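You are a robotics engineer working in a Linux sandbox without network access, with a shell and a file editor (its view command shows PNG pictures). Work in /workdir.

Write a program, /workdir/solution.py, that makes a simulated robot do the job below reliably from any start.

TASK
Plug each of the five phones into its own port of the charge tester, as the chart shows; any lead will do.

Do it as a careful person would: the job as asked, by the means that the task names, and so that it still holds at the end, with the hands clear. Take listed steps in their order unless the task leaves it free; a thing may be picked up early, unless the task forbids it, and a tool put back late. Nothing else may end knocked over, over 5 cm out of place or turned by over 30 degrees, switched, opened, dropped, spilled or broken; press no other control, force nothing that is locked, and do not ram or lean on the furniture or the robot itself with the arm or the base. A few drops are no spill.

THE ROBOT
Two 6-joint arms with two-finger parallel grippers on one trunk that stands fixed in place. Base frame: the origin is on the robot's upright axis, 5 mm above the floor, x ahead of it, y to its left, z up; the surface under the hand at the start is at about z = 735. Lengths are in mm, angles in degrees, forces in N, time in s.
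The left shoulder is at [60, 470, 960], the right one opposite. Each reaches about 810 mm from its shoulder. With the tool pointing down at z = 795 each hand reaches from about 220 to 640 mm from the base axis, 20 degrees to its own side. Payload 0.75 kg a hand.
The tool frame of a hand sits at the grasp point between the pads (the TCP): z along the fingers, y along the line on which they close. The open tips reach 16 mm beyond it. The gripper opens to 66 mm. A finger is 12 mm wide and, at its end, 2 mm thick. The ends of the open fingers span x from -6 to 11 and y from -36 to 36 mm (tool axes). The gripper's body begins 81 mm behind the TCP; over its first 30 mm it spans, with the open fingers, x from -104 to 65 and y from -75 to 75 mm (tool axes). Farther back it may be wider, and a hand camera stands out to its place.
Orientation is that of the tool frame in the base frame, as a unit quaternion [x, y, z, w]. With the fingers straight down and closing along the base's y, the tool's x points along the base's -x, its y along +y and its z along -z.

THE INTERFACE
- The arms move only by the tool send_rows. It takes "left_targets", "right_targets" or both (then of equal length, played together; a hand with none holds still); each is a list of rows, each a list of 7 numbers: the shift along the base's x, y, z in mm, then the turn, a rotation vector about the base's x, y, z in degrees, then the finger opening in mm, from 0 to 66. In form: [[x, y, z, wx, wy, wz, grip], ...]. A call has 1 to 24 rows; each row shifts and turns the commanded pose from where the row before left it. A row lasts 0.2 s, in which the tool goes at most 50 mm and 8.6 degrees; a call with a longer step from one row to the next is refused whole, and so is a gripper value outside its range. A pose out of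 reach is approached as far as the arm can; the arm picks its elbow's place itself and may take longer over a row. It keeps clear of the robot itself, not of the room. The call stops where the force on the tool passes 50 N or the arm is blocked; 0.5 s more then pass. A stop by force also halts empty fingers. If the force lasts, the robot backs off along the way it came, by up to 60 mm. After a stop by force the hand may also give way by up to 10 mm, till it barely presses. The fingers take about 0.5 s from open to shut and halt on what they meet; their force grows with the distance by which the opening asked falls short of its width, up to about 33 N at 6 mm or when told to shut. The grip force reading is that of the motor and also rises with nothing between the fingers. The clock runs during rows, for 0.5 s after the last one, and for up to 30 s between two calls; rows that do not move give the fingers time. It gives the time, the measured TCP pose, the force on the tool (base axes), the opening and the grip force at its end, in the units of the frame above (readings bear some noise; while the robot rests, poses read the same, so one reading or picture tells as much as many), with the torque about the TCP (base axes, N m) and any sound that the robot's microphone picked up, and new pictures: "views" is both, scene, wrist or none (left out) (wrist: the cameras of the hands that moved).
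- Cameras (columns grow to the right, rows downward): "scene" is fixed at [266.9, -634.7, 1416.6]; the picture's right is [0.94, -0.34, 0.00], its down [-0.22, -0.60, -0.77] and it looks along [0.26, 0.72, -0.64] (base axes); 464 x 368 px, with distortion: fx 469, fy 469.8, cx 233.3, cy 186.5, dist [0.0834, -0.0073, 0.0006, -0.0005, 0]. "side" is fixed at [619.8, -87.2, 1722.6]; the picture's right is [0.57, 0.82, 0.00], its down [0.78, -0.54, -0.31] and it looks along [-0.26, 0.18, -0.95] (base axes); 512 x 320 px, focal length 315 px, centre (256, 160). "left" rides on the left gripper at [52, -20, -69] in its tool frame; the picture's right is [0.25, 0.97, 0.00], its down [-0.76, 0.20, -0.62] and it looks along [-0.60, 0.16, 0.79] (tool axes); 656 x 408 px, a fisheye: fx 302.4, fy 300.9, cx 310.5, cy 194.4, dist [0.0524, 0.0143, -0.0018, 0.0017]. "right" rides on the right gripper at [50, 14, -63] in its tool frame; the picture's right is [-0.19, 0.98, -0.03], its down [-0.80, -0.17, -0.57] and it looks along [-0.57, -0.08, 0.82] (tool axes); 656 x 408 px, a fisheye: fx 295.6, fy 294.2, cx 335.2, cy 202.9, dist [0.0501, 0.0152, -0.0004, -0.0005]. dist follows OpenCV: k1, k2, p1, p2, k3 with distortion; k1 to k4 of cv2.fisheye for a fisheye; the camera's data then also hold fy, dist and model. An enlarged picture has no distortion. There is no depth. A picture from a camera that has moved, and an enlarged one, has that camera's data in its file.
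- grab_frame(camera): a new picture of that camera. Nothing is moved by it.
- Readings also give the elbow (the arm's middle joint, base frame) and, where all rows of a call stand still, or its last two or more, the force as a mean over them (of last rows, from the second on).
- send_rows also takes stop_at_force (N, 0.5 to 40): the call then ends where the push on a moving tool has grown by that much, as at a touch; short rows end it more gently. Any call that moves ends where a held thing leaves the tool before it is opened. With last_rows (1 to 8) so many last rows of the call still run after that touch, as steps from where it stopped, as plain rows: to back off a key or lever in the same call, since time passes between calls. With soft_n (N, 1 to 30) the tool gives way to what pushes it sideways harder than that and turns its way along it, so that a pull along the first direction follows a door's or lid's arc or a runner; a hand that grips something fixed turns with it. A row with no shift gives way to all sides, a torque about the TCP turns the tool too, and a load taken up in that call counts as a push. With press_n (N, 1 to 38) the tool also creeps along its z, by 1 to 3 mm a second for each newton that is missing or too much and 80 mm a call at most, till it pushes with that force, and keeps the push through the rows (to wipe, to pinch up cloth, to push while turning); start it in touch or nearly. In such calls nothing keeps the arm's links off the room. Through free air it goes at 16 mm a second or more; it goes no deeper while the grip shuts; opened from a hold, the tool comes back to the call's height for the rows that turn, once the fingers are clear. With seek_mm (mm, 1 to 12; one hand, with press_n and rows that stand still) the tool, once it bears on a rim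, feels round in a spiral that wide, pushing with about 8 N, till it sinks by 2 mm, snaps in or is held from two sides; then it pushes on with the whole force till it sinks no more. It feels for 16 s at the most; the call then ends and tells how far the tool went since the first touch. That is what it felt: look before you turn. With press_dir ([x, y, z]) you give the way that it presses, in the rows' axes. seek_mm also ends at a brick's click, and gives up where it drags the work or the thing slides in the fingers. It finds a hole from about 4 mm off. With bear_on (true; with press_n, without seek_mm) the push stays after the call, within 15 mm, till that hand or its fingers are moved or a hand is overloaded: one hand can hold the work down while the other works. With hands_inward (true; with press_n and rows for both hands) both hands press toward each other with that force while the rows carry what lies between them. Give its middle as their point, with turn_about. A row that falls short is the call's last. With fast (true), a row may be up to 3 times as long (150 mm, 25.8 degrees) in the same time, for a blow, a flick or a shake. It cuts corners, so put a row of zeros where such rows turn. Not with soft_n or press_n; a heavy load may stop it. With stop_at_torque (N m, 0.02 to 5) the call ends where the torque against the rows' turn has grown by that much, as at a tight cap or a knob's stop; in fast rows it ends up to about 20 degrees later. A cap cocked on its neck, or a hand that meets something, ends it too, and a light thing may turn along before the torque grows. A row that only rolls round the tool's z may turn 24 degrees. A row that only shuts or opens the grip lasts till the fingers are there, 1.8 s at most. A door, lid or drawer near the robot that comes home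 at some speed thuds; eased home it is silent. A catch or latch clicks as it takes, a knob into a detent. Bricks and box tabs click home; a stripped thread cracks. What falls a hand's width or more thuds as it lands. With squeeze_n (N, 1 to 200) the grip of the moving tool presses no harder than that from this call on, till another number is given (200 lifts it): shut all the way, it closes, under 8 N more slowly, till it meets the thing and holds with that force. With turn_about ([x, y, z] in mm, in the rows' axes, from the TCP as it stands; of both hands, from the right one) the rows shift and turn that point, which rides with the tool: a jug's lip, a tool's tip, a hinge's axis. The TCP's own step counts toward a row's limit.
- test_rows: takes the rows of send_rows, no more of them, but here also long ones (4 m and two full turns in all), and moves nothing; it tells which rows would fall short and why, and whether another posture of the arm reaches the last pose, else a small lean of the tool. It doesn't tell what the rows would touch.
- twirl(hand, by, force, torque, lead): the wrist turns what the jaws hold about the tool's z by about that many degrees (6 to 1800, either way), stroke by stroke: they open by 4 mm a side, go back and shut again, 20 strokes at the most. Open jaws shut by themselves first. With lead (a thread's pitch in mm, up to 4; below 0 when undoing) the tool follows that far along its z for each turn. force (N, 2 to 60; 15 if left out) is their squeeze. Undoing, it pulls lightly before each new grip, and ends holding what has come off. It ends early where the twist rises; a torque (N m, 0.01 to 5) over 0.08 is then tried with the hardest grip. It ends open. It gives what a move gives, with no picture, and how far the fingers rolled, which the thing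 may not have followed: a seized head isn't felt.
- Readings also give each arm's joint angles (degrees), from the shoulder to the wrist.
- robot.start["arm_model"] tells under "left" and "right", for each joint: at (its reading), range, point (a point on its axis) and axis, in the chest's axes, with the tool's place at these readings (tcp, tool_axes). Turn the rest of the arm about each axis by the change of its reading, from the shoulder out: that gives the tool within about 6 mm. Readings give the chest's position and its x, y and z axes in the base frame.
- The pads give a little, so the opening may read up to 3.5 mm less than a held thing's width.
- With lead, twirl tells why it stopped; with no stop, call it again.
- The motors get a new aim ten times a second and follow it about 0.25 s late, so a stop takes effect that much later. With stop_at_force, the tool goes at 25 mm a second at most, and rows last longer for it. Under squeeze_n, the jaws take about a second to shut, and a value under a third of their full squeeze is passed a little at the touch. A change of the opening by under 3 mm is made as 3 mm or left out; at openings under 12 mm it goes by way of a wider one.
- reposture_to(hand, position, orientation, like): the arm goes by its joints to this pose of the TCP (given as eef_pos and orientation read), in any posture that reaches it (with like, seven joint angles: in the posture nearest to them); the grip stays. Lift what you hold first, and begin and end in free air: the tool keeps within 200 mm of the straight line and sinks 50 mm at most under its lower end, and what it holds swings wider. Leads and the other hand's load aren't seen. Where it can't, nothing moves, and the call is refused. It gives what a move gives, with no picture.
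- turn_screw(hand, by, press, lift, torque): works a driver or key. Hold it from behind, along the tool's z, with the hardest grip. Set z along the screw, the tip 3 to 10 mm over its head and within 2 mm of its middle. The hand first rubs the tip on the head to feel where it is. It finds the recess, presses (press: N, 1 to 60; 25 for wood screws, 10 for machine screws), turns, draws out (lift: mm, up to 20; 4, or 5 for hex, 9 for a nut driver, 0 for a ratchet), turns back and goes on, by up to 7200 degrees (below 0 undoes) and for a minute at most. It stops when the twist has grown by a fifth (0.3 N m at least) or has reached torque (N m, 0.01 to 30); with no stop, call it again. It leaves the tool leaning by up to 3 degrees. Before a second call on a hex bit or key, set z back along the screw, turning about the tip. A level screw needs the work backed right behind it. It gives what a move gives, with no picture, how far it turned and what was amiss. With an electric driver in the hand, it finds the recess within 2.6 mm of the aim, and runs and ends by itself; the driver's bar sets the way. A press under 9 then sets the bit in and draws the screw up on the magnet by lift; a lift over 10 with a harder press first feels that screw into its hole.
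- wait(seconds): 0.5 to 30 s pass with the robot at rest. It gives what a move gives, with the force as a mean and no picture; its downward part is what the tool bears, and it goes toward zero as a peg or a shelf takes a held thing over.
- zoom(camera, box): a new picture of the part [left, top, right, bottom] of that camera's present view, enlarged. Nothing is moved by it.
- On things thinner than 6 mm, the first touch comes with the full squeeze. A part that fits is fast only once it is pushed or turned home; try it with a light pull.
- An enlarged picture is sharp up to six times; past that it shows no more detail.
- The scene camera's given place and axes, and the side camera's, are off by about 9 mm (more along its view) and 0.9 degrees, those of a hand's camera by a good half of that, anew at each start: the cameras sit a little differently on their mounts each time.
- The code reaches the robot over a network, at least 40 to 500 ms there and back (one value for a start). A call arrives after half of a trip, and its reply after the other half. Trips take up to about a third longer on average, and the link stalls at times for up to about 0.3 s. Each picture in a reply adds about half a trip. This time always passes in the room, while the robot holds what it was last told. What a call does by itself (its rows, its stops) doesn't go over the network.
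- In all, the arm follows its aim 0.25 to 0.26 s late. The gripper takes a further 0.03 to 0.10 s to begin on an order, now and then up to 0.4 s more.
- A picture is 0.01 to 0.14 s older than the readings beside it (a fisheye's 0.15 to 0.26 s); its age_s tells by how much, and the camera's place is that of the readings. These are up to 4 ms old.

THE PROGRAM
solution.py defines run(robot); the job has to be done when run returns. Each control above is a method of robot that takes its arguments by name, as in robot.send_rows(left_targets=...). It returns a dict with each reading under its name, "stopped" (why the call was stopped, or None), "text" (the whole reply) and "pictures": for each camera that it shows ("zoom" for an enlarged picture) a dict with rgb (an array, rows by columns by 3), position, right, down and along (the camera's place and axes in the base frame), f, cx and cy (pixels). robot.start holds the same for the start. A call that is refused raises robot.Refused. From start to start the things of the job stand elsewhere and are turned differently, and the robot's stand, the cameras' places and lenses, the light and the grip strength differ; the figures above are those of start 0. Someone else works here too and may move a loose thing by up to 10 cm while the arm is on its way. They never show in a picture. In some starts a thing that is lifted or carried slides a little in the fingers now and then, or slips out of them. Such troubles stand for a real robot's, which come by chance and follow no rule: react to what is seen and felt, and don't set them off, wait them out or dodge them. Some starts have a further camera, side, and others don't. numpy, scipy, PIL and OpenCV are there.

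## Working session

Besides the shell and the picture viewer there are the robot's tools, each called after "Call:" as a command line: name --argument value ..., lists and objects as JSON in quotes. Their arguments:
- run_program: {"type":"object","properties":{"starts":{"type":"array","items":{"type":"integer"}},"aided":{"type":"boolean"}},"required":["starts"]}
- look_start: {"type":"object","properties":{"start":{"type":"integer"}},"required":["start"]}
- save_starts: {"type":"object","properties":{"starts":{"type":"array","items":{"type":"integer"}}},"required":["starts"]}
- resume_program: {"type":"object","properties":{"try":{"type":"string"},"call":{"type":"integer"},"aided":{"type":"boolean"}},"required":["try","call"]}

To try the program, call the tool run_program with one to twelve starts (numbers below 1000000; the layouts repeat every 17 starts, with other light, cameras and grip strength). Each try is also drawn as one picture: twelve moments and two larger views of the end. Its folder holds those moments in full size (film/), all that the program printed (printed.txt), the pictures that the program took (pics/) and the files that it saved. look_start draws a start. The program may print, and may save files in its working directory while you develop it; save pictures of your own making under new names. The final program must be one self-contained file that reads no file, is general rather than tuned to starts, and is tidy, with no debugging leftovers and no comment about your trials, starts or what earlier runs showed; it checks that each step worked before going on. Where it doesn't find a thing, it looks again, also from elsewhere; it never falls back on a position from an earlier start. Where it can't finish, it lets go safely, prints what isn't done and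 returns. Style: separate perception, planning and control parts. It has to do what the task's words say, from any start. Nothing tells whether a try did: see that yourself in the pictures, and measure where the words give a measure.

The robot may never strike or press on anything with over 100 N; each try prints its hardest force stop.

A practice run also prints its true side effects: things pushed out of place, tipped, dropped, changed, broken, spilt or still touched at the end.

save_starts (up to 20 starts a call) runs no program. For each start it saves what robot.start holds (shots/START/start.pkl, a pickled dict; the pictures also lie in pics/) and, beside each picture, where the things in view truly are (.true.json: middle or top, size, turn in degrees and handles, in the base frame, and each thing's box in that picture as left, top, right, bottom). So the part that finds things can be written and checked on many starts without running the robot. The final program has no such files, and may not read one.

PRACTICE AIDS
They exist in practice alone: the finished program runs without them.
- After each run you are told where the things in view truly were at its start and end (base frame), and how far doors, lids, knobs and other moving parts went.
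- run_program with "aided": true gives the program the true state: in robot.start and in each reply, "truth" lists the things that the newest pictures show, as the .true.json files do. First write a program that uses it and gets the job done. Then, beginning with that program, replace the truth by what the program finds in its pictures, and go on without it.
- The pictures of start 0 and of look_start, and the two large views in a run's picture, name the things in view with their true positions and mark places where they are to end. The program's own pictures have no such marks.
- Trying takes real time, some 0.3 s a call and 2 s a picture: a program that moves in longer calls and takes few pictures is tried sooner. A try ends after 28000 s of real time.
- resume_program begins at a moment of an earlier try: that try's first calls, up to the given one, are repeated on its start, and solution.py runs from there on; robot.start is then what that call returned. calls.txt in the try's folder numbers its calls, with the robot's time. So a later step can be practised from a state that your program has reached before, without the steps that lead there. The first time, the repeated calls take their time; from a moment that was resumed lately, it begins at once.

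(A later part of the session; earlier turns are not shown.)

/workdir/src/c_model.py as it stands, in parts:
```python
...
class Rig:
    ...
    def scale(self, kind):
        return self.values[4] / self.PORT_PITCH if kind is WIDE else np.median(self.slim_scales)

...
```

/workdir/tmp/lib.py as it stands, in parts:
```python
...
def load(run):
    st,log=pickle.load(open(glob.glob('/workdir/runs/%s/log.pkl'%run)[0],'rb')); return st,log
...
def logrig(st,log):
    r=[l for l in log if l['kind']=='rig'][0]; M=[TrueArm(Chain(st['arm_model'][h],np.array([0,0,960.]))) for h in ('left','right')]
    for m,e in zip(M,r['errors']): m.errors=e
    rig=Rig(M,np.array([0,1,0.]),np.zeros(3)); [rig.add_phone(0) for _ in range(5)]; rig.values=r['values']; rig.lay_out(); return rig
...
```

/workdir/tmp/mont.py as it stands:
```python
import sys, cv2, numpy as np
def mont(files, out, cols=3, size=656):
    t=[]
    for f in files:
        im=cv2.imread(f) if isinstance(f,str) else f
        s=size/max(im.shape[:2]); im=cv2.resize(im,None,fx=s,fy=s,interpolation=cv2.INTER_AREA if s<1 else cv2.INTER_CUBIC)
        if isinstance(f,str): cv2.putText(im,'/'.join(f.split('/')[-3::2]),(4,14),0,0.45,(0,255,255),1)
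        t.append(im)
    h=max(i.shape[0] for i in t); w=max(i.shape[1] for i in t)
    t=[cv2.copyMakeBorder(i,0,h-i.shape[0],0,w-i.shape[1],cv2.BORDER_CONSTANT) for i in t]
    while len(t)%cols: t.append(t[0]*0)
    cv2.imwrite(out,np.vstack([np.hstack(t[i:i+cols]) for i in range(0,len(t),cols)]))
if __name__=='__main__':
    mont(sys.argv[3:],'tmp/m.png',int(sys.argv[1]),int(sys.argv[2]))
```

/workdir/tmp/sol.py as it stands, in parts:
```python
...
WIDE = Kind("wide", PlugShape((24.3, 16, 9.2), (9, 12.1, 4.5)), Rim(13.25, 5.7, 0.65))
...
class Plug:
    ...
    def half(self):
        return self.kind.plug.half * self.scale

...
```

```bash
cd /workdir && for s in 70 75 78 80 81; do echo == $s; grep -B14 -E "^   seat.*\] False" runs/019_start$s/printed.txt | grep -E "STEP|touch|press|seat|held|mouth|call" | cut -c1-260; done
```

```text
== 70
STEP 14 c438 v97 white wide 0.43 (-65,190,-46) l body@0 lean 10 [ 5. 16.] cost 9.9 -> port 2
   held 99 q 0.63/1 [ 0.33 -0.01 -0.53  0.2  -0.58  0.24] ('wide', [460.0, 64.0, 787.0], -3.0, 91)
   mouth True [-0.   -0.26  0.13]
   touch aim [-0.  0.] (-8.5 -0.2 0.2) (-3.6 -1.8 0.2) (1.4 0.6 -0.6)
   [call 460] ['stopped in row 4 (left hand): the force on the tool passed its limit at 51 N (the readings are from after the stop); the commanded pose is now the measured one']
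   press False 3N(3.5 0.1 -0.6) 3N(3.8 0.1 -0.9) 8N(8.0 0.6 -1.0) 8N(8.1 0.5 -1.2) 13N(8.6 0.7 -1.4) (7.7 0.1 -1.0)
   held 100 q 0.59/1 [ 0.04  0.02 -0.02 -0.12  0.36 -0.11] ('wide', [485.0, 64.0, 792.0], -4.0, 90)
   seat 101 port 2 [-1.83  0.46 -0.44 -0.21  0.78 -4.91] False
== 75
   press True 3N(4.3 -0.6 -1.4) 3N(5.7 -0.3 -1.3) 3N(6.5 0.1 -1.4) 8N(10.0 0.6 -1.5)* (10.0 0.7 -1.5)
   seat 44 the phone for port 3 [ 0.8   0.14 -0.06  0.48  0.09  0.01] True
STEP 1 c139 v47 green slim 0.61 (-47,-101,-3) r body@-3 lean 28 [16. 16.] cost 1.3 -> phone 5
   held 49 q 0.62/1 [ 2.15 -0.26 -0.91 -0.51  0.9  -0.5 ] ('slim', [499.0, -29.0, 780.0], 2.0, 89)
   mouth True [ 0.   -0.05 -0.15]
   touch aim [ 0. -0.] (-9.5 0.8 -1.1) (-3.3 0.2 -0.9) (1.5 -2.4 -0.9)
   press False 3N(4.2 -1.3 -1.2) 3N(5.2 -0.2 -1.9) 8N(7.2 0.6 -1.6) (7.3 0.8 -2.0)
   held 50 q 0.57/1 [-0.47 -0.17  0.33  0.02  0.16 -0.44] ('slim', [520.0, -28.0, 783.0], 3.0, 90)
   seat 51 the phone for port 5 [-2.52 -0.49 -0.91  1.06 -0.92  4.16] False
== 78
STEP 7 c385 v82 blue slim 0.65 (-93,235,67) l body@-3 lean 28 [16. 16.] cost 0.3 -> phone 1
   held 84 q 0.64/1 [-0.22  0.02 -0.57  0.06  1.84  0.52] ('slim', [507.0, 40.0, 779.0], -11.0, 88)
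   mouth True [ 0.   -0.1  -0.42]
   touch aim [-0.  0.] (-8.5 -2.2 0.4) (-3.9 0.4 0.5) (1.6 -0.4 -0.8)
   press False 3N(3.2 -1.5 -1.3) 3N(3.2 -1.6 -1.4) 8N(3.6 -1.7 -1.7) 13N(4.0 -2.2 -1.9) (3.5 -1.0 -1.8)
   held 85 q 0.57/5 [-1.26 -0.16  0.56  0.29 -1.24 -0.22] ('slim', [515.0, 43.0, 784.0], -11.0, 92)
   mouth False [-0.  0.  0.]
   touch aim [-0. -0.] (-8.2 -0.8 -0.6) (-4.7 -0.5 -0.5) (-0.5 -0.6 -0.7)
   press True 3N(2.3 -0.3 -0.5) 3N(2.7 -0.3 -0.8) 8N(7.5 -1.0 -0.7)* (7.6 0.1 -0.6)
   seat 86 the phone for port 1 [-1.76  0.25 -0.21  0.3   0.62 -1.43] False
== 80
STEP 8 c331 v79 blue wide 0.61 (-117,97,-71) r body@-3 lean 10 [16. 16.] cost 0.7 -> port 1
   held 81 q 0.60/1 [ 0.42 -0.18 -1.57 -0.1  -5.94 -0.21] ('wide', [491.0, -71.0, 777.0], -3.0, 95)
   mouth True [ 0.    0.49 -0.15]
   touch aim [ 0. -0.] (-8.6 -0.9 -0.3) (-3.5 0.3 0.1) (1.7 -0.6 -0.4)
   press None 3N(4.9 1.1 -1.1) 3N(4.7 0.3 -0.3) 8N(6.8 -0.3 -0.4)
   [call 354] ['right hand out of reach, approached as far as the arm can: row 6 (row 6: joint 2 at its end (1 is at the shoulder); short by 10.0 mm and 0.0 degrees)']
   seat 82 port 1 [-2.6   0.69 -0.42  1.17  1.85 -0.64] False
== 81
STEP 2 c137 v46 purple slim 0.59 (-33,-185,6) r body@-3 lean 28 [16. 16.] cost 0.2 -> phone 3
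   held 48 q 0.56/1 [-0.88  0.26  0.44 -1.04  0.14  0.15] ('slim', [497.0, -110.0, 775.0], 4.0, 90)
   mouth True [-0.   -0.01 -0.21]
   touch aim [-0.  0.] (-8.3 1.5 -0.3) (-4.7 0.2 -0.2) (0.6 0.9 -0.2)
   press False 3N(1.3 1.2 -0.4) 8N(1.9 1.1 -0.9) (1.4 1.5 -0.8)
   held 49 q 0.57/1 [-0.32  0.04  0.15 -0.09 -1.55 -0.61] ('slim', [501.0, -108.0, 776.0], 2.0, 92)
   mouth True [-2.24 -0.44  0.  ]
   touch aim [-0.2 -0. ] (-7.2 0.6 0.1) (-3.6 -0.2 0.2) (-0.3 0.3 -1.4)
   press True 3N(3.3 0.2 -0.4) 3N(3.7 0.3 -1.5) 8N(5.4 0.5 -1.5) 8N(5.5 0.5 -1.6) 13N(9.1 0.2 -1.4)* (8.6 0.1 -1.1)
   seat 50 the phone for port 3 [-1.23  0.12  0.77  0.2  -3.4  -0.18] False
```

```bash
cd /workdir && sed -n '/^def find_held_plug/,$p' src/d_find.py; sed -n '/^def fit_plug/,/^def find_held_plug/p' src/d_find.py; cat tmp/brief.sh; cat tmp/lib.py
```

```text
def find_held_plug(view, opening, plug, hold):
    """A held plug's pose in the tool's frame, near the one that it had; None if it doesn't show."""
    best, most = None, 0.33
    for ahead, pitch in ((0, 0), (0, -9), (0, 9), (4, 0), (-4, 0), (0, -20), (0, 20)):
        guess = view.tool @ hold @ pose((ahead, 0, 0), (0, pitch, 0))
        fit = fit_plug([view], opening, plug, guess, [1.2, 0.3, 0.8, 0.8, 2.5, 0.8, 0])
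        merit = fit.quality - 0.004 * np.linalg.norm(difference(fit.frame, view.tool @ hold))
        if merit > most:
            best, most = inverse(view.tool) @ fit.frame, merit
        if most > 0.55:
            break
    return best


class Noseless:
    """The shape of a plug that is plugged in."""

    def __init__(self, shape):
        self.shape = shape

    def outline(self, eye):
        outline = self.shape.outline(eye)
        return tuple(part[outline[0][:, 0] < self.shape.half[0] + 0.2] for part in outline)


def find_seated_plug(view, socket, scale):
    """The pose of the front of a plug's body in the frame of its socket, or None if the socket is empty."""
    front = pose((socket.kind.plug.half[0] * scale, 0, 0))
    best, most = None, 0.33
    for out, turn, droop in ((0, 0, 0), (4, 0, 4), (4, 12, 4), (4, -12, 4), (10, 0, 0), (17, 0, 0), (25, 0, 0)):
        guess = socket.frame @ pose((-out, 0, 0), (0, -droop, turn)) @ inverse(front)
        spread = [2, 1, 0.5, 1, 2, 4, 0.005] if out else [1.5, 0.8, 0.25, 1, 1, 1, 0.005]
        fit = align([(view, Noseless(socket.kind.plug))], guess, spread, scale)
        merit = fit.quality - 0.05 * (out > 0)
        if merit > most:
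            best, most = inverse(socket.frame) @ fit.frame @ front, merit
    return best


def is_home(seat):
    return seat is not None and seat[0, 3] > -0.8 and abs(heading_of(seat)) < 5.5


def fit_plug(views, opening, plug, frame, spread):
    return align([(view, BehindFingers(plug.kind.plug, frame, view, opening)) for view in views], frame, spread,
                 plug.scale)


def find_lying_plug(views, opening, plug, spread):
    """A loose plug's pose, near the one that it was thought to have; None if it doesn't show. It may rest on a cord."""
    best, most = None, 0.33
    for roll, pitch in ((0, 0), (0, 10), (0, -10), (16, 0), (-16, 0), (30, 0), (-30, 0)):
        tilted = roll != 0 or pitch != 0
        fit = fit_plug(views, opening, plug, plug.frame @ pose((-tilted, 0, 2 * tilted), (roll, pitch, 0)), spread)
        if fit.quality - 0.05 * tilted > most:
            best, most = fit.frame, fit.quality - 0.05 * tilted
        if most > 0.5:
            break
    return best


def find_held_plug(view, opening, plug, hold):
#!/bin/bash
for r in "$@"; do echo "== $r"; grep -h -E "^STEP|anew|RESULT|Pressing|Error|Trouble|heard|^calls" /workdir/runs/$r/printed.txt | sed -E 's/STEP //; s/(Trying|Looking) anew, since( the)?/ !/; s/ lean / l/; s/ cost / $/; s/ \[16. 16.\]//; s/body@-3/b/; s/the commanded pose is now.*//; s/arm was stopped in row//; s/Pressing the plug in/ P/; s/c[0-9]+ v/v/; s/the phone for port/ph/; s/^(RESULT.*sweeps [0-9]+).*/\1/; s/ (wide|slim) 0\./-\1./; s/-wide/-w/; s/-slim/-s/; s/ -> REST/>/; s/ -> phone />ph/; s/ -> port />p/' | cut -c1-${W:-100}; done
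import pickle,sys,glob,time
sys.path.insert(0,'/workdir/tmp')
from mont import mont
import types
_src=''.join(open(f).read() for f in sorted(glob.glob('/workdir/src/[a-y]_*.py')))
open('/workdir/tmp/sol.py','w').write(_src)
from sol import *
import sol
np.set_printoptions(precision=2,suppress=True,linewidth=200)
def picview(pic):
    T=np.eye(4); T[:3,:3]=np.array([pic['right'],pic['down'],pic['along']]).T; T[:3,3]=pic['position']
    return View(pic,T)
def bgr(view,gamma=1): return np.ascontiguousarray((255*(view.rgb[:,:,::-1]/255)**gamma).astype(np.uint8))
def draw(im,view,shape,frame,scale=1,col=(0,0,255),text=None):
    px=view.trace(shape,frame,scale)[1]
    for u,v in px: cv2.circle(im,(int(round(u*8)),int(round(v*8))),6,col,-1,cv2.LINE_AA,3)
    if text: cv2.putText(im,text,(int(px[:,0].max())+2,int(px[:,1].mean())),0,.45,col,1,cv2.LINE_AA)
def load(run):
    st,log=pickle.load(open(glob.glob('/workdir/runs/%s/log.pkl'%run)[0],'rb')); return st,log
def logview(l,model=None):
    v=View(dict(rgb=cv2.imdecode(l['png'],1),f=l['f'],cx=l['c'][0],cy=l['c'][1]),l['camera'],l['tool'])
    if model is not None:
        v.tool=model.tool(l['q']); v.camera=v.tool@inverse(l['tool'])@l['camera']
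    return v
class Fake:
    def __init__(s,st,log,h):
        s.name=h; s.side=1 if h=='left' else -1; s.chain=Chain(st['arm_model'][h],np.array([0,0,960.])); s.model=TrueArm(s.chain)
        s.L=[l for l in log if l['kind']=='view' and l['h']==h]; s.i=0; s.angles=s.L[0]['q']; s.mount=inverse(s.L[0]['tool'])@s.L[0]['camera']; s.width=66
    tool=property(lambda s:s.model.tool(s.angles))
    def move(s,*a,**k): pass
    park=grip=move
    def look(s,place,half):
        l=s.L[s.i]; s.i+=1; s.angles=l['q']; s.width=l['width']; v=logview(l); v.tool=s.tool; v.camera=s.tool@s.mount; v.l=l; return v
def resid(rig): return np.array([ (lambda T,a:T[:3,:3]@a.T@a@(apply(inverse(T),s.frame[:3,3])-e))(m.tool(q),unit(a)) for m,q,s,e,a in rig.sightings])
def logrig(st,log):
    r=[l for l in log if l['kind']=='rig'][0]; M=[TrueArm(Chain(st['arm_model'][h],np.array([0,0,960.]))) for h in ('left','right')]
    for m,e in zip(M,r['errors']): m.errors=e
    rig=Rig(M,np.array([0,1,0.]),np.zeros(3)); [rig.add_phone(0) for _ in range(5)]; rig.values=r['values']; rig.lay_out(); return rig
def trueplugs(truth):
    out=[];col=None
    for t in truth:
        if 'charging lead' in t['name']: col=t['name'].split()[0].replace('teal','green')
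        if 'plug' in t['name']: out.append((col,t['name'].split()[0],np.array(t['centre']),t['yaw']+90,t))
    return out
```

```bash
cd /workdir && for s in 72:60 74:105 76:79 78:67 80:51; do echo == $s; n=$(grep -n "^   seat ${s#*:} " runs/019_start${s%:*}/printed.txt | cut -d: -f1); a=$(head -$n runs/019_start${s%:*}/printed.txt | grep -n ^STEP | tail -1 | cut -d: -f1); sed -n "$a,${n}p" runs/019_start${s%:*}/printed.txt | grep -v -E "lying|landed" | cut -c1-200; done
```

```text
== 72:60
STEP 0 c108 v41 purple slim 0.55 (-83,-205,4) r body@-3 lean 28 [16. 16.] cost 0.2 -> phone 3
   width 11.2 excess 0.35
   held 43 q 0.58/4 [ 2.33 -0.54 -1.88  0.01  0.68 -0.37] ('slim', [463.0, -188.0, 779.0], -1.0, 89)
   mouth True [0.   0.09 0.19]
   touch aim [-0.  0.] (-8.3 -0.3 -0.1) (-3.0 -0.1 -0.7) (1.1 0.1 0.1)
   press False 3N(3.9 0.8 -0.1) 3N(3.9 0.9 -0.2) 8N(4.0 2.7 -1.6) 13N(4.1 3.4 -1.9) (3.8 3.7 -1.4)
   held 44 q 0.56/7 [ 1.15 -0.31 -0.78 -0.36 -0.41  0.12] ('slim', [462.0, -188.0, 782.0], 0.0, 90)
   mouth True [-0.32  0.21  0.  ]
   touch aim [-0. -0.] (-8.6 -0.8 -0.1) (-3.9 0.1 -0.3) (1.8 0.6 -0.0)
   press False 3N(5.4 0.7 0.0) 3N(5.3 2.2 -1.3) 8N(5.4 4.1 -2.0) (5.2 3.8 -1.7)
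   held 45 q 0.56/4 [ 0.49 -0.11 -0.31 -0.13 -0.79  0.2 ] ('slim', [479.0, -190.0, 784.0], 0.0, 89)
   held 46 q 0.55/7 [ 0.07 -0.05 -0.13 -0.34  0.34 -0.07] ('slim', [459.0, -188.0, 783.0], 0.0, 89)
   mouth True [ 0.36 -0.13  0.  ]
   touch aim [-0.  0.] (-8.1 0.3 -0.3) (-3.4 -0.2 -0.5) (2.2 -0.1 0.3)
   press False 3N(5.5 -0.1 0.4) 3N(5.4 1.9 -0.9) 8N(5.6 3.5 -1.4) (5.4 3.2 -1.2)
   held 47 q 0.53/7 [-0.22  0.1   0.19  0.13 -0.08 -0.05] ('slim', [479.0, -190.0, 785.0], 0.0, 89)
   held 48 q 0.55/4 [-0.21  0.02  0.09  0.13  0.28 -0.01] ('slim', [459.0, -188.0, 782.0], 0.0, 89)
   mouth True [-0.17  0.04  0.  ]
   touch aim [-0. -0.] (-7.7 -0.0 0.2) (-3.4 0.6 0.3) (1.0 0.7 -0.4)
   press False 3N(5.2 1.2 0.5) 3N(5.4 2.7 -1.0) 8N(5.6 4.8 -1.3) (5.2 4.6 -0.9)
   held 49 q 0.54/7 [ 0.14 -0.04 -0.08 -0.01 -0.37  0.01] ('slim', [479.0, -189.0, 784.0], 0.0, 89)
   held 50 q 0.55/7 [ 0.12 -0.07 -0.13 -0.31  0.08 -0.05] ('slim', [459.0, -188.0, 782.0], 0.0, 89)
   mouth True [-0.2   0.07  0.  ]
   touch aim [ 0. -0.] (-8.4 0.7 0.1) (-3.4 -0.3 -0.6) (2.0 0.5 0.0)
   press False 3N(5.8 0.0 1.1) 3N(5.8 2.3 -0.9) 8N(6.0 3.3 -1.2) 13N(6.1 5.3 -1.4) (5.8 4.8 -1.2)
   held 51 q 0.54/7 [-1.68  0.5   1.15  1.16  0.81 -0.05] ('slim', [479.0, -189.0, 784.0], 0.0, 89)
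   held 52 q 0.55/7 [ 1.07 -0.34 -0.76 -0.47 -0.61  0.1 ] ('slim', [459.0, -186.0, 781.0], 0.0, 90)
   mouth True [ 0.32 -0.07  0.  ]
   touch aim [0. 0.] (-8.2 1.1 0.3) (-4.0 -1.0 -0.6) (2.2 0.8 0.0)
   press False 3N(4.9 -0.3 -0.4) 3N(5.0 1.4 -1.4) 8N(5.2 3.9 -2.0) (4.9 3.5 -1.6)
   held 53 q 0.54/7 [ 0.2  -0.08 -0.08 -0.29 -0.35  0.05] ('slim', [479.0, -190.0, 784.0], 0.0, 89)
   held 54 q 0.55/7 [ 0.32 -0.09 -0.32 -0.07 -0.06  0.01] ('slim', [459.0, -186.0, 782.0], 0.0, 89)
   mouth True [ 0.32 -0.03  0.  ]
   touch aim [-0. -0.] (-7.4 0.4 0.5) (-3.7 0.1 -0.1) (1.8 0.6 0.0)
   press False 3N(5.2 1.7 0.8) 3N(5.3 2.5 -0.5) 8N(5.8 3.3 -0.9) 13N(5.8 5.1 -1.1) (5.3 2.8 -1.1)
   held 55 q 0.55/7 [-1.8   0.47  1.12  0.92  0.57 -0.03] ('slim', [479.0, -191.0, 785.0], 0.0, 89)
   held 56 q 0.54/7 [ 1.04 -0.39 -0.74 -0.85 -0.68 -0.11] ('slim', [460.0, -187.0, 782.0], 0.0, 90)
   mouth True [-0.26 -0.05  0.  ]
   touch aim [-0.  0.] (-8.6 0.2 -0.3) (-3.1 -0.0 0.3) (2.0 -0.7 -0.2)
   press False 3N(4.9 -0.6 0.5) 3N(5.1 1.2 -0.8) 8N(5.3 2.9 -1.5) (4.9 2.1 -1.1)
   held 57 q 0.53/7 [-1.17  0.39  0.77  0.89  0.78  0.25] ('slim', [479.0, -191.0, 784.0], 0.0, 89)
   held 58 q 0.54/7 [ 1.14 -0.41 -0.77 -0.78 -0.65 -0.22] ('slim', [460.0, -186.0, 782.0], -1.0, 90)
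   mouth True [-0.08 -0.05  0.  ]
   touch aim [-0.  0.] (-8.8 -0.5 -0.3) (-3.0 0.6 0.5) (2.3 0.9 0.0)
   press False 3N(5.1 1.4 0.2) 3N(4.9 2.8 -0.9) 8N(5.3 3.3 -1.3) 13N(5.5 4.9 -1.8) (5.1 2.0 -1.8)
   held 59 q 0.55/4 [ 0.51 -0.12 -0.29 -0.13 -0.61  0.11] ('slim', [479.0, -192.0, 784.0], 0.0, 89)
   seat 60 the phone for port 3 None False
== 74:105
STEP 13 c425 v95 black slim 0.53 (-158,25,-32) l body@-3 lean 28 [16. 16.] cost 1.1 -> phone 4
   width 11.1 excess 0.00
   held 97 q 0.52/7 [ 1.67  0.44  0.04  0.22 -0.99 -0.58] ('slim', [476.0, 79.0, 773.0], 4.0, 91)
   mouth False [0. 0. 0.]
   touch aim [-0.  0.] (-9.1 -0.2 0.5) (-3.9 0.5 -0.7) (1.1 -0.9 -0.9)
   press False 3N(2.5 -0.9 -1.1) 3N(2.6 -1.0 -1.1) 8N(2.8 -0.8 -1.3) 13N(3.1 -1.2 -1.4) 18N(3.1 -0.8 -1.5) (3.0 -1.4 -1.3)
   held 98 q 0.47/7 [ 0.55  0.17 -0.64  0.38 -0.05  0.12] ('slim', [477.0, 76.0, 774.0], 5.0, 90)
   mouth False [0. 0. 0.]
   touch aim [0.  0.2] (-8.3 -0.4 -0.4) (-3.8 -0.6 -0.0) (1.2 1.3 0.3)
   press False 3N(2.9 0.8 0.4) 3N(2.9 0.8 0.5) 8N(3.1 0.8 0.2) 13N(3.3 0.9 -0.1) 18N(3.5 0.5 0.3) (2.3 -0.2 -1.6)
   held 99 q 0.49/7 [ 1.32  0.38 -1.49 -0.49 -0.13 -0.69] ('slim', [473.0, 76.0, 775.0], 5.0, 90)
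   mouth False [0. 0. 0.]
   touch aim [-0.2 -0. ] (-7.1 -0.9 -0.2) (-4.0 0.2 -0.1) (2.3 1.0 0.4)
   press False 3N(4.5 -0.7 0.9) 3N(4.2 -1.9 -0.0) 8N(4.3 -1.8 -0.3) 13N(4.5 -1.7 -0.5) 18N(4.7 -2.1 -0.6) (4.2 -2.0 -1.5)
   held 100 q 0.51/7 [ 0.06  0.24 -0.14 -0.7  -0.18  0.53] ('slim', [473.0, 75.0, 775.0], 6.0, 90)
   mouth False [0. 0. 0.]
   touch aim [-0.2 -0. ] (-7.8 -0.4 0.8) (-4.4 0.1 0.1) (2.3 -0.2 -1.1)
   press False 3N(4.2 -0.1 -0.7) 3N(4.4 -2.0 -2.1) 8N(4.5 -1.9 -2.2) 13N(4.6 -2.7 -2.7) 18N(4.6 -2.9 -2.9) (4.0 -3.1 -2.0)
   held 101 q 0.51/7 [ 0.08  0.14 -0.36 -1.05  0.48  0.35] ('slim', [474.0, 76.0, 776.0], 5.0, 90)
   mouth False [0. 0. 0.]
   touch aim [-0.2 -0. ] (-9.0 -0.3 -1.0) (-3.4 0.1 -0.5) (2.3 0.2 -0.7)
   press False 3N(4.5 -0.6 -1.0) 3N(4.6 -0.9 -1.1) 8N(4.7 -1.0 -1.3) 13N(4.8 -0.7 -1.4) 18N(4.8 -0.7 -1.5) 23N(5.1 -0.7 -1.6) (4.5 -1.3 -1.1)
   held 102 q 0.54/7 [-0.01  0.22 -0.69 -1.17  1.56  0.49] ('slim', [474.0, 75.0, 777.0], 5.0, 90)
   mouth False [0. 0. 0.]
   touch aim [-0.2  0.2] (-5.4 0.4 0.9) (-3.3 -1.0 -0.4) (0.2 -1.5 0.3)
   press False 3N(4.7 0.4 0.7) 3N(4.6 -1.6 -1.2) 8N(4.8 -2.3 -1.7) 13N(4.9 -2.2 -1.9) 18N(5.0 -2.2 -2.0) 23N(5.1 -2.3 -1.9) 28N(5.1 -2.4 -1.9) (4.6 -3.4 -2.2)
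   held 103 q 0.53/7 [-0.05  0.09 -0.04 -0.77  0.16  0.3 ] ('slim', [475.0, 74.0, 775.0], 4.0, 92)
   mouth False [0. 0. 0.]
   touch aim [-0.2  0.2] (-9.3 1.3 -1.6) (-3.8 -1.7 0.8) (1.3 -0.5 0.8)
   press False 3N(4.8 1.7 1.1) 3N(4.8 -1.5 -0.2) 8N(4.8 -1.8 -0.4) 13N(5.0 -1.7 -0.6) 18N(5.1 -1.6 -0.7) 23N(5.2 -1.9 -0.8) (4.9 -2.9 -0.8)
   held 104 q 0.50/7 [ 0.59  0.24 -0.55 -0.26 -0.34  0.15] ('slim', [492.0, 81.0, 779.0], 4.0, 92)
   seat 105 the phone for port 4 None False
== 76:79
STEP 6 c303 v74 white wide 0.56 (-48,252,21) l body@-3 lean 28 [16. 16.] cost 1.9 -> port 1
   width 15.7 excess 0.12
   held 76 q 0.36/7 [ 5.66  0.19  1.92  0.8  -0.92  0.7 ] ('wide', [464.0, 188.0, 784.0], 13.0, 125)
   mouth True [-0.    0.02 -0.24]
   touch aim [-0. -0.] (-6.6 0.8 -0.2) (-4.4 -0.4 -0.1) (1.0 -0.2 0.3)
   press False 3N(7.0 3.3 1.1) (7.2 1.4 0.4)
   held 77 q 0.40/7 [ 4.46  0.   -1.31  0.72  0.75  0.23] ('wide', [460.0, 184.0, 784.0], 11.0, 124)
   mouth False [-0. -0.  0.]
   touch aim [ 0. -0.] (-7.9 -1.6 0.2) (-3.0 -0.6 -0.2) (1.7 0.5 0.2)
   press False 3N(10.3 5.8 1.9) (11.8 2.3 0.4)
   held 78 q 0.37/7 [ 1.01  0.16 -0.69  2.82  2.04  0.12] ('wide', [481.0, 194.0, 789.0], 11.0, 125)
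   seat 79 port 1 None False
== 78:67
STEP 4 c209 v59 black slim 0.54 (-82,7,19) r body@-3 lean 28 [15. 16.] cost 1.4 -> phone 4
   width 10.6 excess 0.00
   held 61 q 0.57/1 [ 1.89 -0.17  0.15 -0.17  1.79 -0.28] ('slim', [498.0, -33.0, 782.0], -12.0, 87)
   mouth True [ 2.06 -0.44  0.  ]
   touch aim [-0. -0.] (-9.0 2.1 2.2) (-2.9 -0.5 -0.7) (-2.1 1.0 1.0)
   press False 3N(-0.7 1.0 1.0) 3N(-0.7 1.1 1.0) 8N(0.0 1.5 0.6) (-0.2 0.4 0.8)
   held 62 q 0.58/1 [-0.07 -0.01  0.03 -0.18 -0.02  0.03] ('slim', [499.0, -32.0, 783.0], -11.0, 90)
   mouth True [-0.17 -0.35  0.  ]
   touch aim [-0.2 -0. ] (-8.8 -1.2 1.5) (-2.8 0.0 0.5) (-1.8 1.4 0.3)
   press False 3N(-1.3 1.8 0.1) 8N(-0.3 2.6 0.3) (-0.4 1.0 0.5)
   held 63 q 0.58/1 [ 0.22 -0.02 -0.09  0.23 -1.44 -0.02] ('slim', [499.0, -37.0, 783.0], -12.0, 91)
   mouth True [-0.    0.07  0.  ]
   touch aim [-0.2  0. ] (-9.3 -0.7 -1.8) (-3.1 -0.4 0.5) (-0.6 2.8 -0.4)
   press False 3N(-0.8 3.0 -2.1) 8N(-0.6 2.4 -2.4) 13N(-0.5 3.1 -3.2) 18N(-0.6 3.3 -3.2) (0.4 -6.1 -12.0)
   held 64 q 0.58/1 [-0.4   0.01  0.14  0.   -0.4  -0.18] ('slim', [497.0, -37.0, 780.0], -12.0, 90)
   mouth True [0.16 0.36 0.  ]
   touch aim [-0.2 -0. ] (-7.8 -1.2 -0.3) (-3.9 0.7 1.3) (-0.5 1.4 -0.5)
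   press False 3N(-0.4 1.8 -0.6) 8N(-0.3 2.1 -0.8) (-0.7 0.3 -0.6)
   held 65 q 0.58/1 [-0.02  0.02  0.06 -0.05 -4.88  0.15] ('slim', [498.0, -36.0, 779.0], -12.0, 94)
   mouth True [ 0.2  -0.39  0.  ]
   touch aim [-0.2 -0. ] (-5.6 -0.7 1.4) (-5.4 -0.7 -0.3) (-1.8 1.9 0.2)
   press False 3N(-0.9 2.3 0.0) 8N(-0.8 2.7 0.2) (-0.7 2.0 -0.0)
   held 66 q 0.59/1 [ 0.11 -0.01 -0.39  0.53 -3.15  0.19] ('slim', [498.0, -35.0, 785.0], -12.0, 91)
   mouth True [-1.65  0.05  0.  ]
Trying anew, since the right arm cannot reach.
   seat 67 the phone for port 4 None False
== 80:51
STEP 1 c134 v45 green slim 0.63 (-98,-120,-13) r body@-3 lean 28 [16. 16.] cost 0.5 -> phone 5
   width 11.5 excess 0.65
   held 47 q 0.63/1 [ 3.57 -0.37 -1.89 -0.12  3.2  -1.07] ('slim', [481.0, -265.0, 779.0], -4.0, 87)
   mouth True [ 0.   -0.11 -0.15]
   touch aim [0. 0.] (-8.2 1.0 -0.3) (-3.6 -0.9 0.1) (1.9 -0.1 -0.0)
   press False 3N(5.3 -0.4 0.5) 3N(5.4 0.2 -0.2) 8N(5.6 0.5 -0.5) 13N(5.7 0.8 -0.9) 18N(5.8 1.0 -1.0) (5.3 0.2 -1.9)
   held 48 q 0.59/1 [ 1.11 -0.27 -0.97 -0.37  1.58  0.44] ('slim', [499.0, -266.0, 783.0], -2.0, 88)
   held 49 q 0.56/1 [-0.49  0.07  0.3  -0.2   0.31  0.17] ('slim', [479.0, -264.0, 782.0], -2.0, 90)
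   mouth True [ 0.45 -0.14  0.  ]
   touch aim [-0.   0.2] (-8.2 1.1 0.3) (-3.4 -1.0 0.4) (1.4 0.3 -0.2)
   press False 3N(5.8 -2.1 1.4) 3N(5.9 -0.4 -0.4) 8N(6.0 0.1 -0.7) 13N(6.2 0.1 -1.1) 18N(6.4 0.3 -1.4) (6.2 0.3 -1.0)
   held 50 q 0.56/3 [-0.78  0.23  0.38  0.81 -0.4   0.62] ('slim', [499.0, -266.0, 784.0], -3.0, 90)
   seat 51 the phone for port 5 None False
```

```bash
cd /workdir && cat tmp/fits.py tmp/views.py; python3 tmp/fits.py 019_start72 held 3 500 43 44 45 46 47 59
```

```text
# usage: fits.py run what [cols size] [first last]
from lib import *
run,what=sys.argv[1:3]; st,log=load(run); V=[l for l in log if l['kind']=='view']; ims=[]
sel=[int(a) for a in sys.argv[5:]]
for l in log:
    if l['kind']=='fit' and l['what'] in what.split(',') and (not sel or l['view'] in sel):
        v=logview(V[l['view']]); K=WIDE if l['k']=='wide' else SLIM; im=bgr(v,.7)
        sh=BehindFingers(K.plug,l['frame'],v,V[l['view']]['width']); _,px,_,w=v.trace(sh,l['frame'],l['scale'])
        for (u,vv),ww in zip(px,w):
            if ww>w.max()*.03: cv2.circle(im,(int(u*8),int(vv*8)),9,(0,0,255),-1,cv2.LINE_AA,3)
        cv2.putText(im,'%d %s %s'%(l['view'],l['col'],l['k']),(5,25),0,.8,(0,0,255),2); ims.append(im)
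mont(ims,'/workdir/tmp/m.png',int(sys.argv[3]),int(sys.argv[4])); print(len(ims),im.shape)
# usage: views.py run cols size idx...
from lib import *
st,log=load(sys.argv[1]); V=[l for l in log if l['kind']=='view']; ims=[]
for i in map(int,sys.argv[4:]):
    v=logview(V[i]); im=bgr(v,.75)
    for l in log:
        if l['kind']=='fit' and l['view']==V[i]['index']:
            K=WIDE if l['k']=='wide' else SLIM; draw(im,v,K.plug,l['frame'],l['scale'],text=l.get('text'))
    cv2.putText(im,'%d %s %s'%(V[i]['index'],V[i]['h'],V[i]['tag']),(5,25),0,.8,(0,0,255),2); ims.append(im)
mont(ims,'/workdir/tmp/m.png',int(sys.argv[2]),int(sys.argv[3]))
6 (656, 656, 3)
```

View /workdir/tmp/m.png

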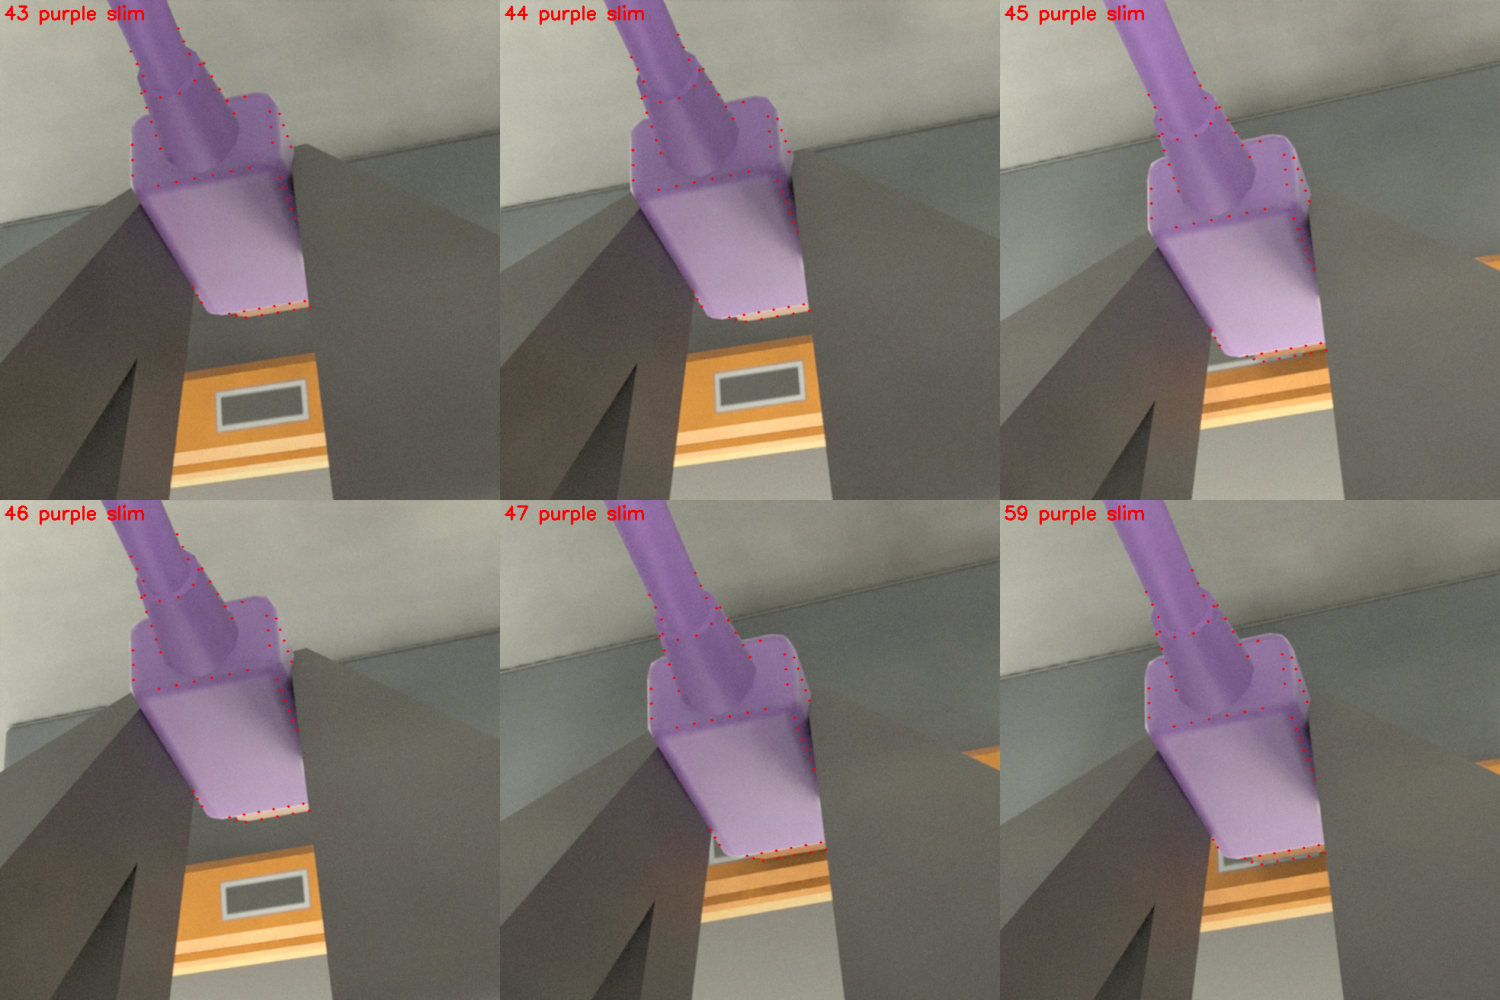

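```bash
cd /workdir && cat > tmp/t40.py <<'E'
from lib import *
import re
for run in sys.argv[1:]:
    st,log=load(run); txt=open('/workdir/runs/%s/printed.txt'%run).read()
    T=[t for t in st['truth'] if 'plug' in t['name']]
    sz={t['name'][:4]:t['size'] for t in T}
    rig=logrig(st,log)
    out={'slim':[],'wide':[]}
    for blk in txt.split('STEP ')[1:]:
        k='slim' if ' slim ' in blk.split('\n')[0] else 'wide'
        if 'body' not in blk.split('\n')[0]: continue
        w=re.search(r'width ([\d.]+)',blk); h=re.search(r'held \d+ q ([\d.]+)/\d \[\s*(\S+)\s+(\S+)\s+(\S+)',blk)
        if w: out[k].append(w.group(1)+('(%.1f,%.1f)'%(float(h.group(2)),float(h.group(4))) if h else ''))
    print(run,sz,'wide scale %.3f'%rig.scale(WIDE),'=> w %.2f'%(2*WIDE.plug.half[1]*rig.scale(WIDE)-1.15))
    for k in out: print('   ',k,' '.join(out[k]))
E
cd tmp && python3 t40.py 019_start{70,72,74,75,76,78,80,81,84}; sed -n '/^class Rig/,$p' ../src/c_model.py
```

```text
019_start70 {'wide': [16.0, 9.0, 42.0], 'slim': [12.0, 8.0, 37.0]} wide scale 1.024 => w 15.23
    slim 10.9(0.4,0.4) 10.9(0.9,-0.1) 10.9(-0.2,0.2) 10.9(0.6,-0.2) 10.9(1.3,0.2)
    wide 15.4 15.4 15.4(1.3,-0.3) 15.4(0.3,0.3) 15.4(1.1,0.1) 15.4(-0.3,0.2) 15.4(0.3,-0.5)
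019_start72 {'wide': [16.0, 9.0, 41.0], 'slim': [12.0, 8.0, 37.0]} wide scale 1.005 => w 14.94
    slim 11.2(2.3,-1.9) 11.2(2.1,-1.9) 11.2(1.1,-0.1) 11.2(2.5,-0.1) 11.2(1.5,-0.4) 11.2(-0.0,-0.1)
    wide 15.2(1.8,-0.4) 15.2 15.2(0.4,-0.1) 15.2(0.3,0.4) 15.2(0.0,0.2) 15.2(0.6,-0.7)
019_start74 {'wide': [16.0, 9.0, 41.0], 'slim': [12.0, 8.0, 38.0]} wide scale 0.989 => w 14.68
    slim 11.1(2.0,-1.4) 11.1(0.5,-0.2) 11.5(0.5,0.2) 11.5(0.4,0.0) 11.1(1.7,0.0) 11.1(-0.2,1.5)
    wide 14.8(-0.1,0.5) 14.8(0.9,-0.5) 15.2 14.8 14.8(0.8,-1.2) 14.8(2.6,-1.3) 14.8 15.2 15.2 15.2 15.2 14.8(-0.0,0.8)
019_start75 {'wide': [16.0, 9.0, 42.0], 'slim': [12.0, 8.0, 36.0]} wide scale 1.011 => w 15.03
    slim 10.8(1.3,0.2) 10.8(2.1,-0.9)
    wide 
019_start76 {'wide': [17.0, 9.0, 43.0], 'slim': [12.0, 8.0, 37.0]} wide scale 1.046 => w 15.58
    slim 10.9(0.9,-0.3) 10.9(2.8,-0.5) 10.9(1.9,-1.6) 10.9(1.6,-0.3) 10.9(2.1,-0.3)
    wide 15.7(1.1,-0.4) 15.7(0.9,-0.5) 15.7(5.7,1.9) 15.7(0.8,0.2) 15.7 15.7(1.1,-0.4) 15.7(1.5,-0.3) 15.7(1.0,-0.4)
019_start78 {'wide': [16.0, 9.0, 42.0], 'slim': [12.0, 8.0, 36.0]} wide scale 1.020 => w 15.18
    slim 10.6(-1.5,1.1) 10.6(1.5,-0.9) 10.6 10.6(1.9,0.1) 10.6(0.8,-0.4) 10.6(-0.2,-0.6)
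    wide 15.1(0.5,0.4)
019_start80 {'wide': [15.0, 9.0, 39.0], 'slim': [12.0, 8.0, 38.0]} wide scale 0.954 => w 14.11
    slim 11.5(3.6,-1.9) 11.2(0.7,0.8) 11.2(-0.3,0.6)
    wide 14.3(0.8,0.0) 14.3(0.6,0.1) 14.3 14.3(0.4,-1.6)
019_start81 {'wide': [17.0, 9.0, 43.0], 'slim': [12.0, 7.0, 36.0]} wide scale 1.054 => w 15.71
    slim 10.3(-0.9,0.4)
    wide 
019_start84 {'wide': [15.0, 8.0, 38.0], 'slim': [12.0, 7.0, 36.0]} wide scale 0.935 => w 13.82
    slim 10.6(1.3,-0.2) 10.4(2.5,-1.6) 10.4(0.6,-0.3) 10.6(0.3,-0.5) 10.4(-0.7,0.7)
    wide 14.0 13.9(0.2,0.0) 14.0(0.1,-0.0) 13.9(-0.3,0.7) 13.9(-0.6,-0.2) 13.9 13.9(-0.8,0.7)
class Rig:
    """The row of ports and phones. Every sighting of a socket refines the row and the models of both arms."""
    PORT_PITCH, PORT_HEIGHT = 32, 42

    def __init__(self, models, first, last):
        self.models, self.sightings = models, []
        self.ports = [Socket(WIDE, f"port {number}") for number in range(1, 6)]
        self.phones, self.slim_scales = [], [1.0]
        heading = np.degrees(np.arctan2(last[0] - first[0], first[1] - last[1]))
        self.guess = np.r_[(first + last) / 2, heading, self.PORT_PITCH, 0, 0]
        self.spread = np.array([100, 100, 15, 30, 3, 8, 4.0])
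        self.values = self.guess.copy()
        self.lay_out()

    @property
    def sockets(self):
        return self.ports + self.phones

    @property
    def frame(self):
        return level(self.values[:3], self.values[3])

    @property
    def table(self):
        return self.values[2] - self.PORT_HEIGHT * self.scale(WIDE)

    def scale(self, kind):
        return self.values[4] / self.PORT_PITCH if kind is WIDE else np.median(self.slim_scales)

    @property
    def span(self):
        return self.values[8::3].min() - 50, self.values[8::3].max() + 50

    def front(self, across, part=0.0):
        """How far the tester's or the racks' front lies behind the ports at a part of its height, and that height."""
        tester, overhang = np.abs(across) < 2.75 * self.values[4], 10 * (part < 0.6)
        return np.where(tester, 0, self.values[5] - 1 + overhang), part * np.where(tester, 72 * self.scale(WIDE), 48)

    def covers(self, places, margin=0):
        """Whether places on the table lie under the tester or a rack."""
        behind, across, _ = np.moveaxis(apply(inverse(self.frame), places), -1, 0)
        return (behind > self.front(across)[0] - margin) & (across > self.span[0]) & (across < self.span[1])

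    def places(self, values):
        """The values are the middle port's place, the row's heading, the ports' pitch, how far the phones lie
        behind and above the ports, and each phone's own offset."""
        ports = np.outer(2 - np.arange(5), (0, values[4], 0))
        phones = values[7:].reshape(-1, 3) + (values[5], 0, values[6])
        return apply(level(values[:3], values[3]), np.vstack([ports, phones]))

    def lay_out(self):
        for socket, place in zip(self.sockets, self.places(self.values)):
            socket.frame = level(place, self.values[3])

    def add_phone(self, across):
        self.phones.append(Socket(SLIM, "phone"))
        self.guess, self.values = np.r_[self.guess, 0, across, 0], np.r_[self.values, 0, across, 0]
        self.spread = np.r_[self.spread, 1, 30, 0.2]
        self.lay_out()
        return self.phones[-1]

    def note(self, arm, view, socket, place):
        """Keep the line of sight to a socket, in the frame of the tool."""
        eye, spot = apply(inverse(view.tool), [view.eye, place])
        across = np.linalg.svd([spot - eye])[2][1:]
        self.sightings.append((arm.model, arm.angles, socket, eye, across / (0.15 + 0.001 * np.linalg.norm(spot - eye))))

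    def adjust(self):
        size = len(TrueArm.SPREAD)
        spread = np.r_[np.tile(TrueArm.SPREAD, len(self.models)), self.spread]
        for _ in range(3):
            places = self.places(self.values)
            rates = np.array([self.places(self.values + step) - places for step in 0.01 * np.eye(len(self.values))]) / 0.01
            rows = [np.diag(1 / spread)]
            misses = [np.concatenate([model.errors for model in self.models] + [self.values - self.guess]) / spread]
            for model, angles, socket, eye, across in self.sightings:
                index, first, tool = self.sockets.index(socket), size * self.models.index(model), model.tool(angles)
                spot = apply(inverse(tool), places[index])
                row = np.zeros((3, len(spread)))
                row[:, first:first + size] = -model.sensitivity(angles, spot)
                row[:, -len(self.values):] = rates[:, index].T
                miss = across @ (spot - eye)
                trust = (1 + miss @ miss / 4) ** -0.25
                rows.append(trust * across @ tool[:3, :3].T @ row)
                misses.append(trust * miss)
            step = -np.linalg.lstsq(np.vstack(rows), np.concatenate(misses), rcond=None)[0]
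            for model, part in zip(self.models, step[:-len(self.values)].reshape(-1, size)):
                model.errors = model.errors + part
            self.values = self.values + step[-len(self.values):]
        self.lay_out()
```

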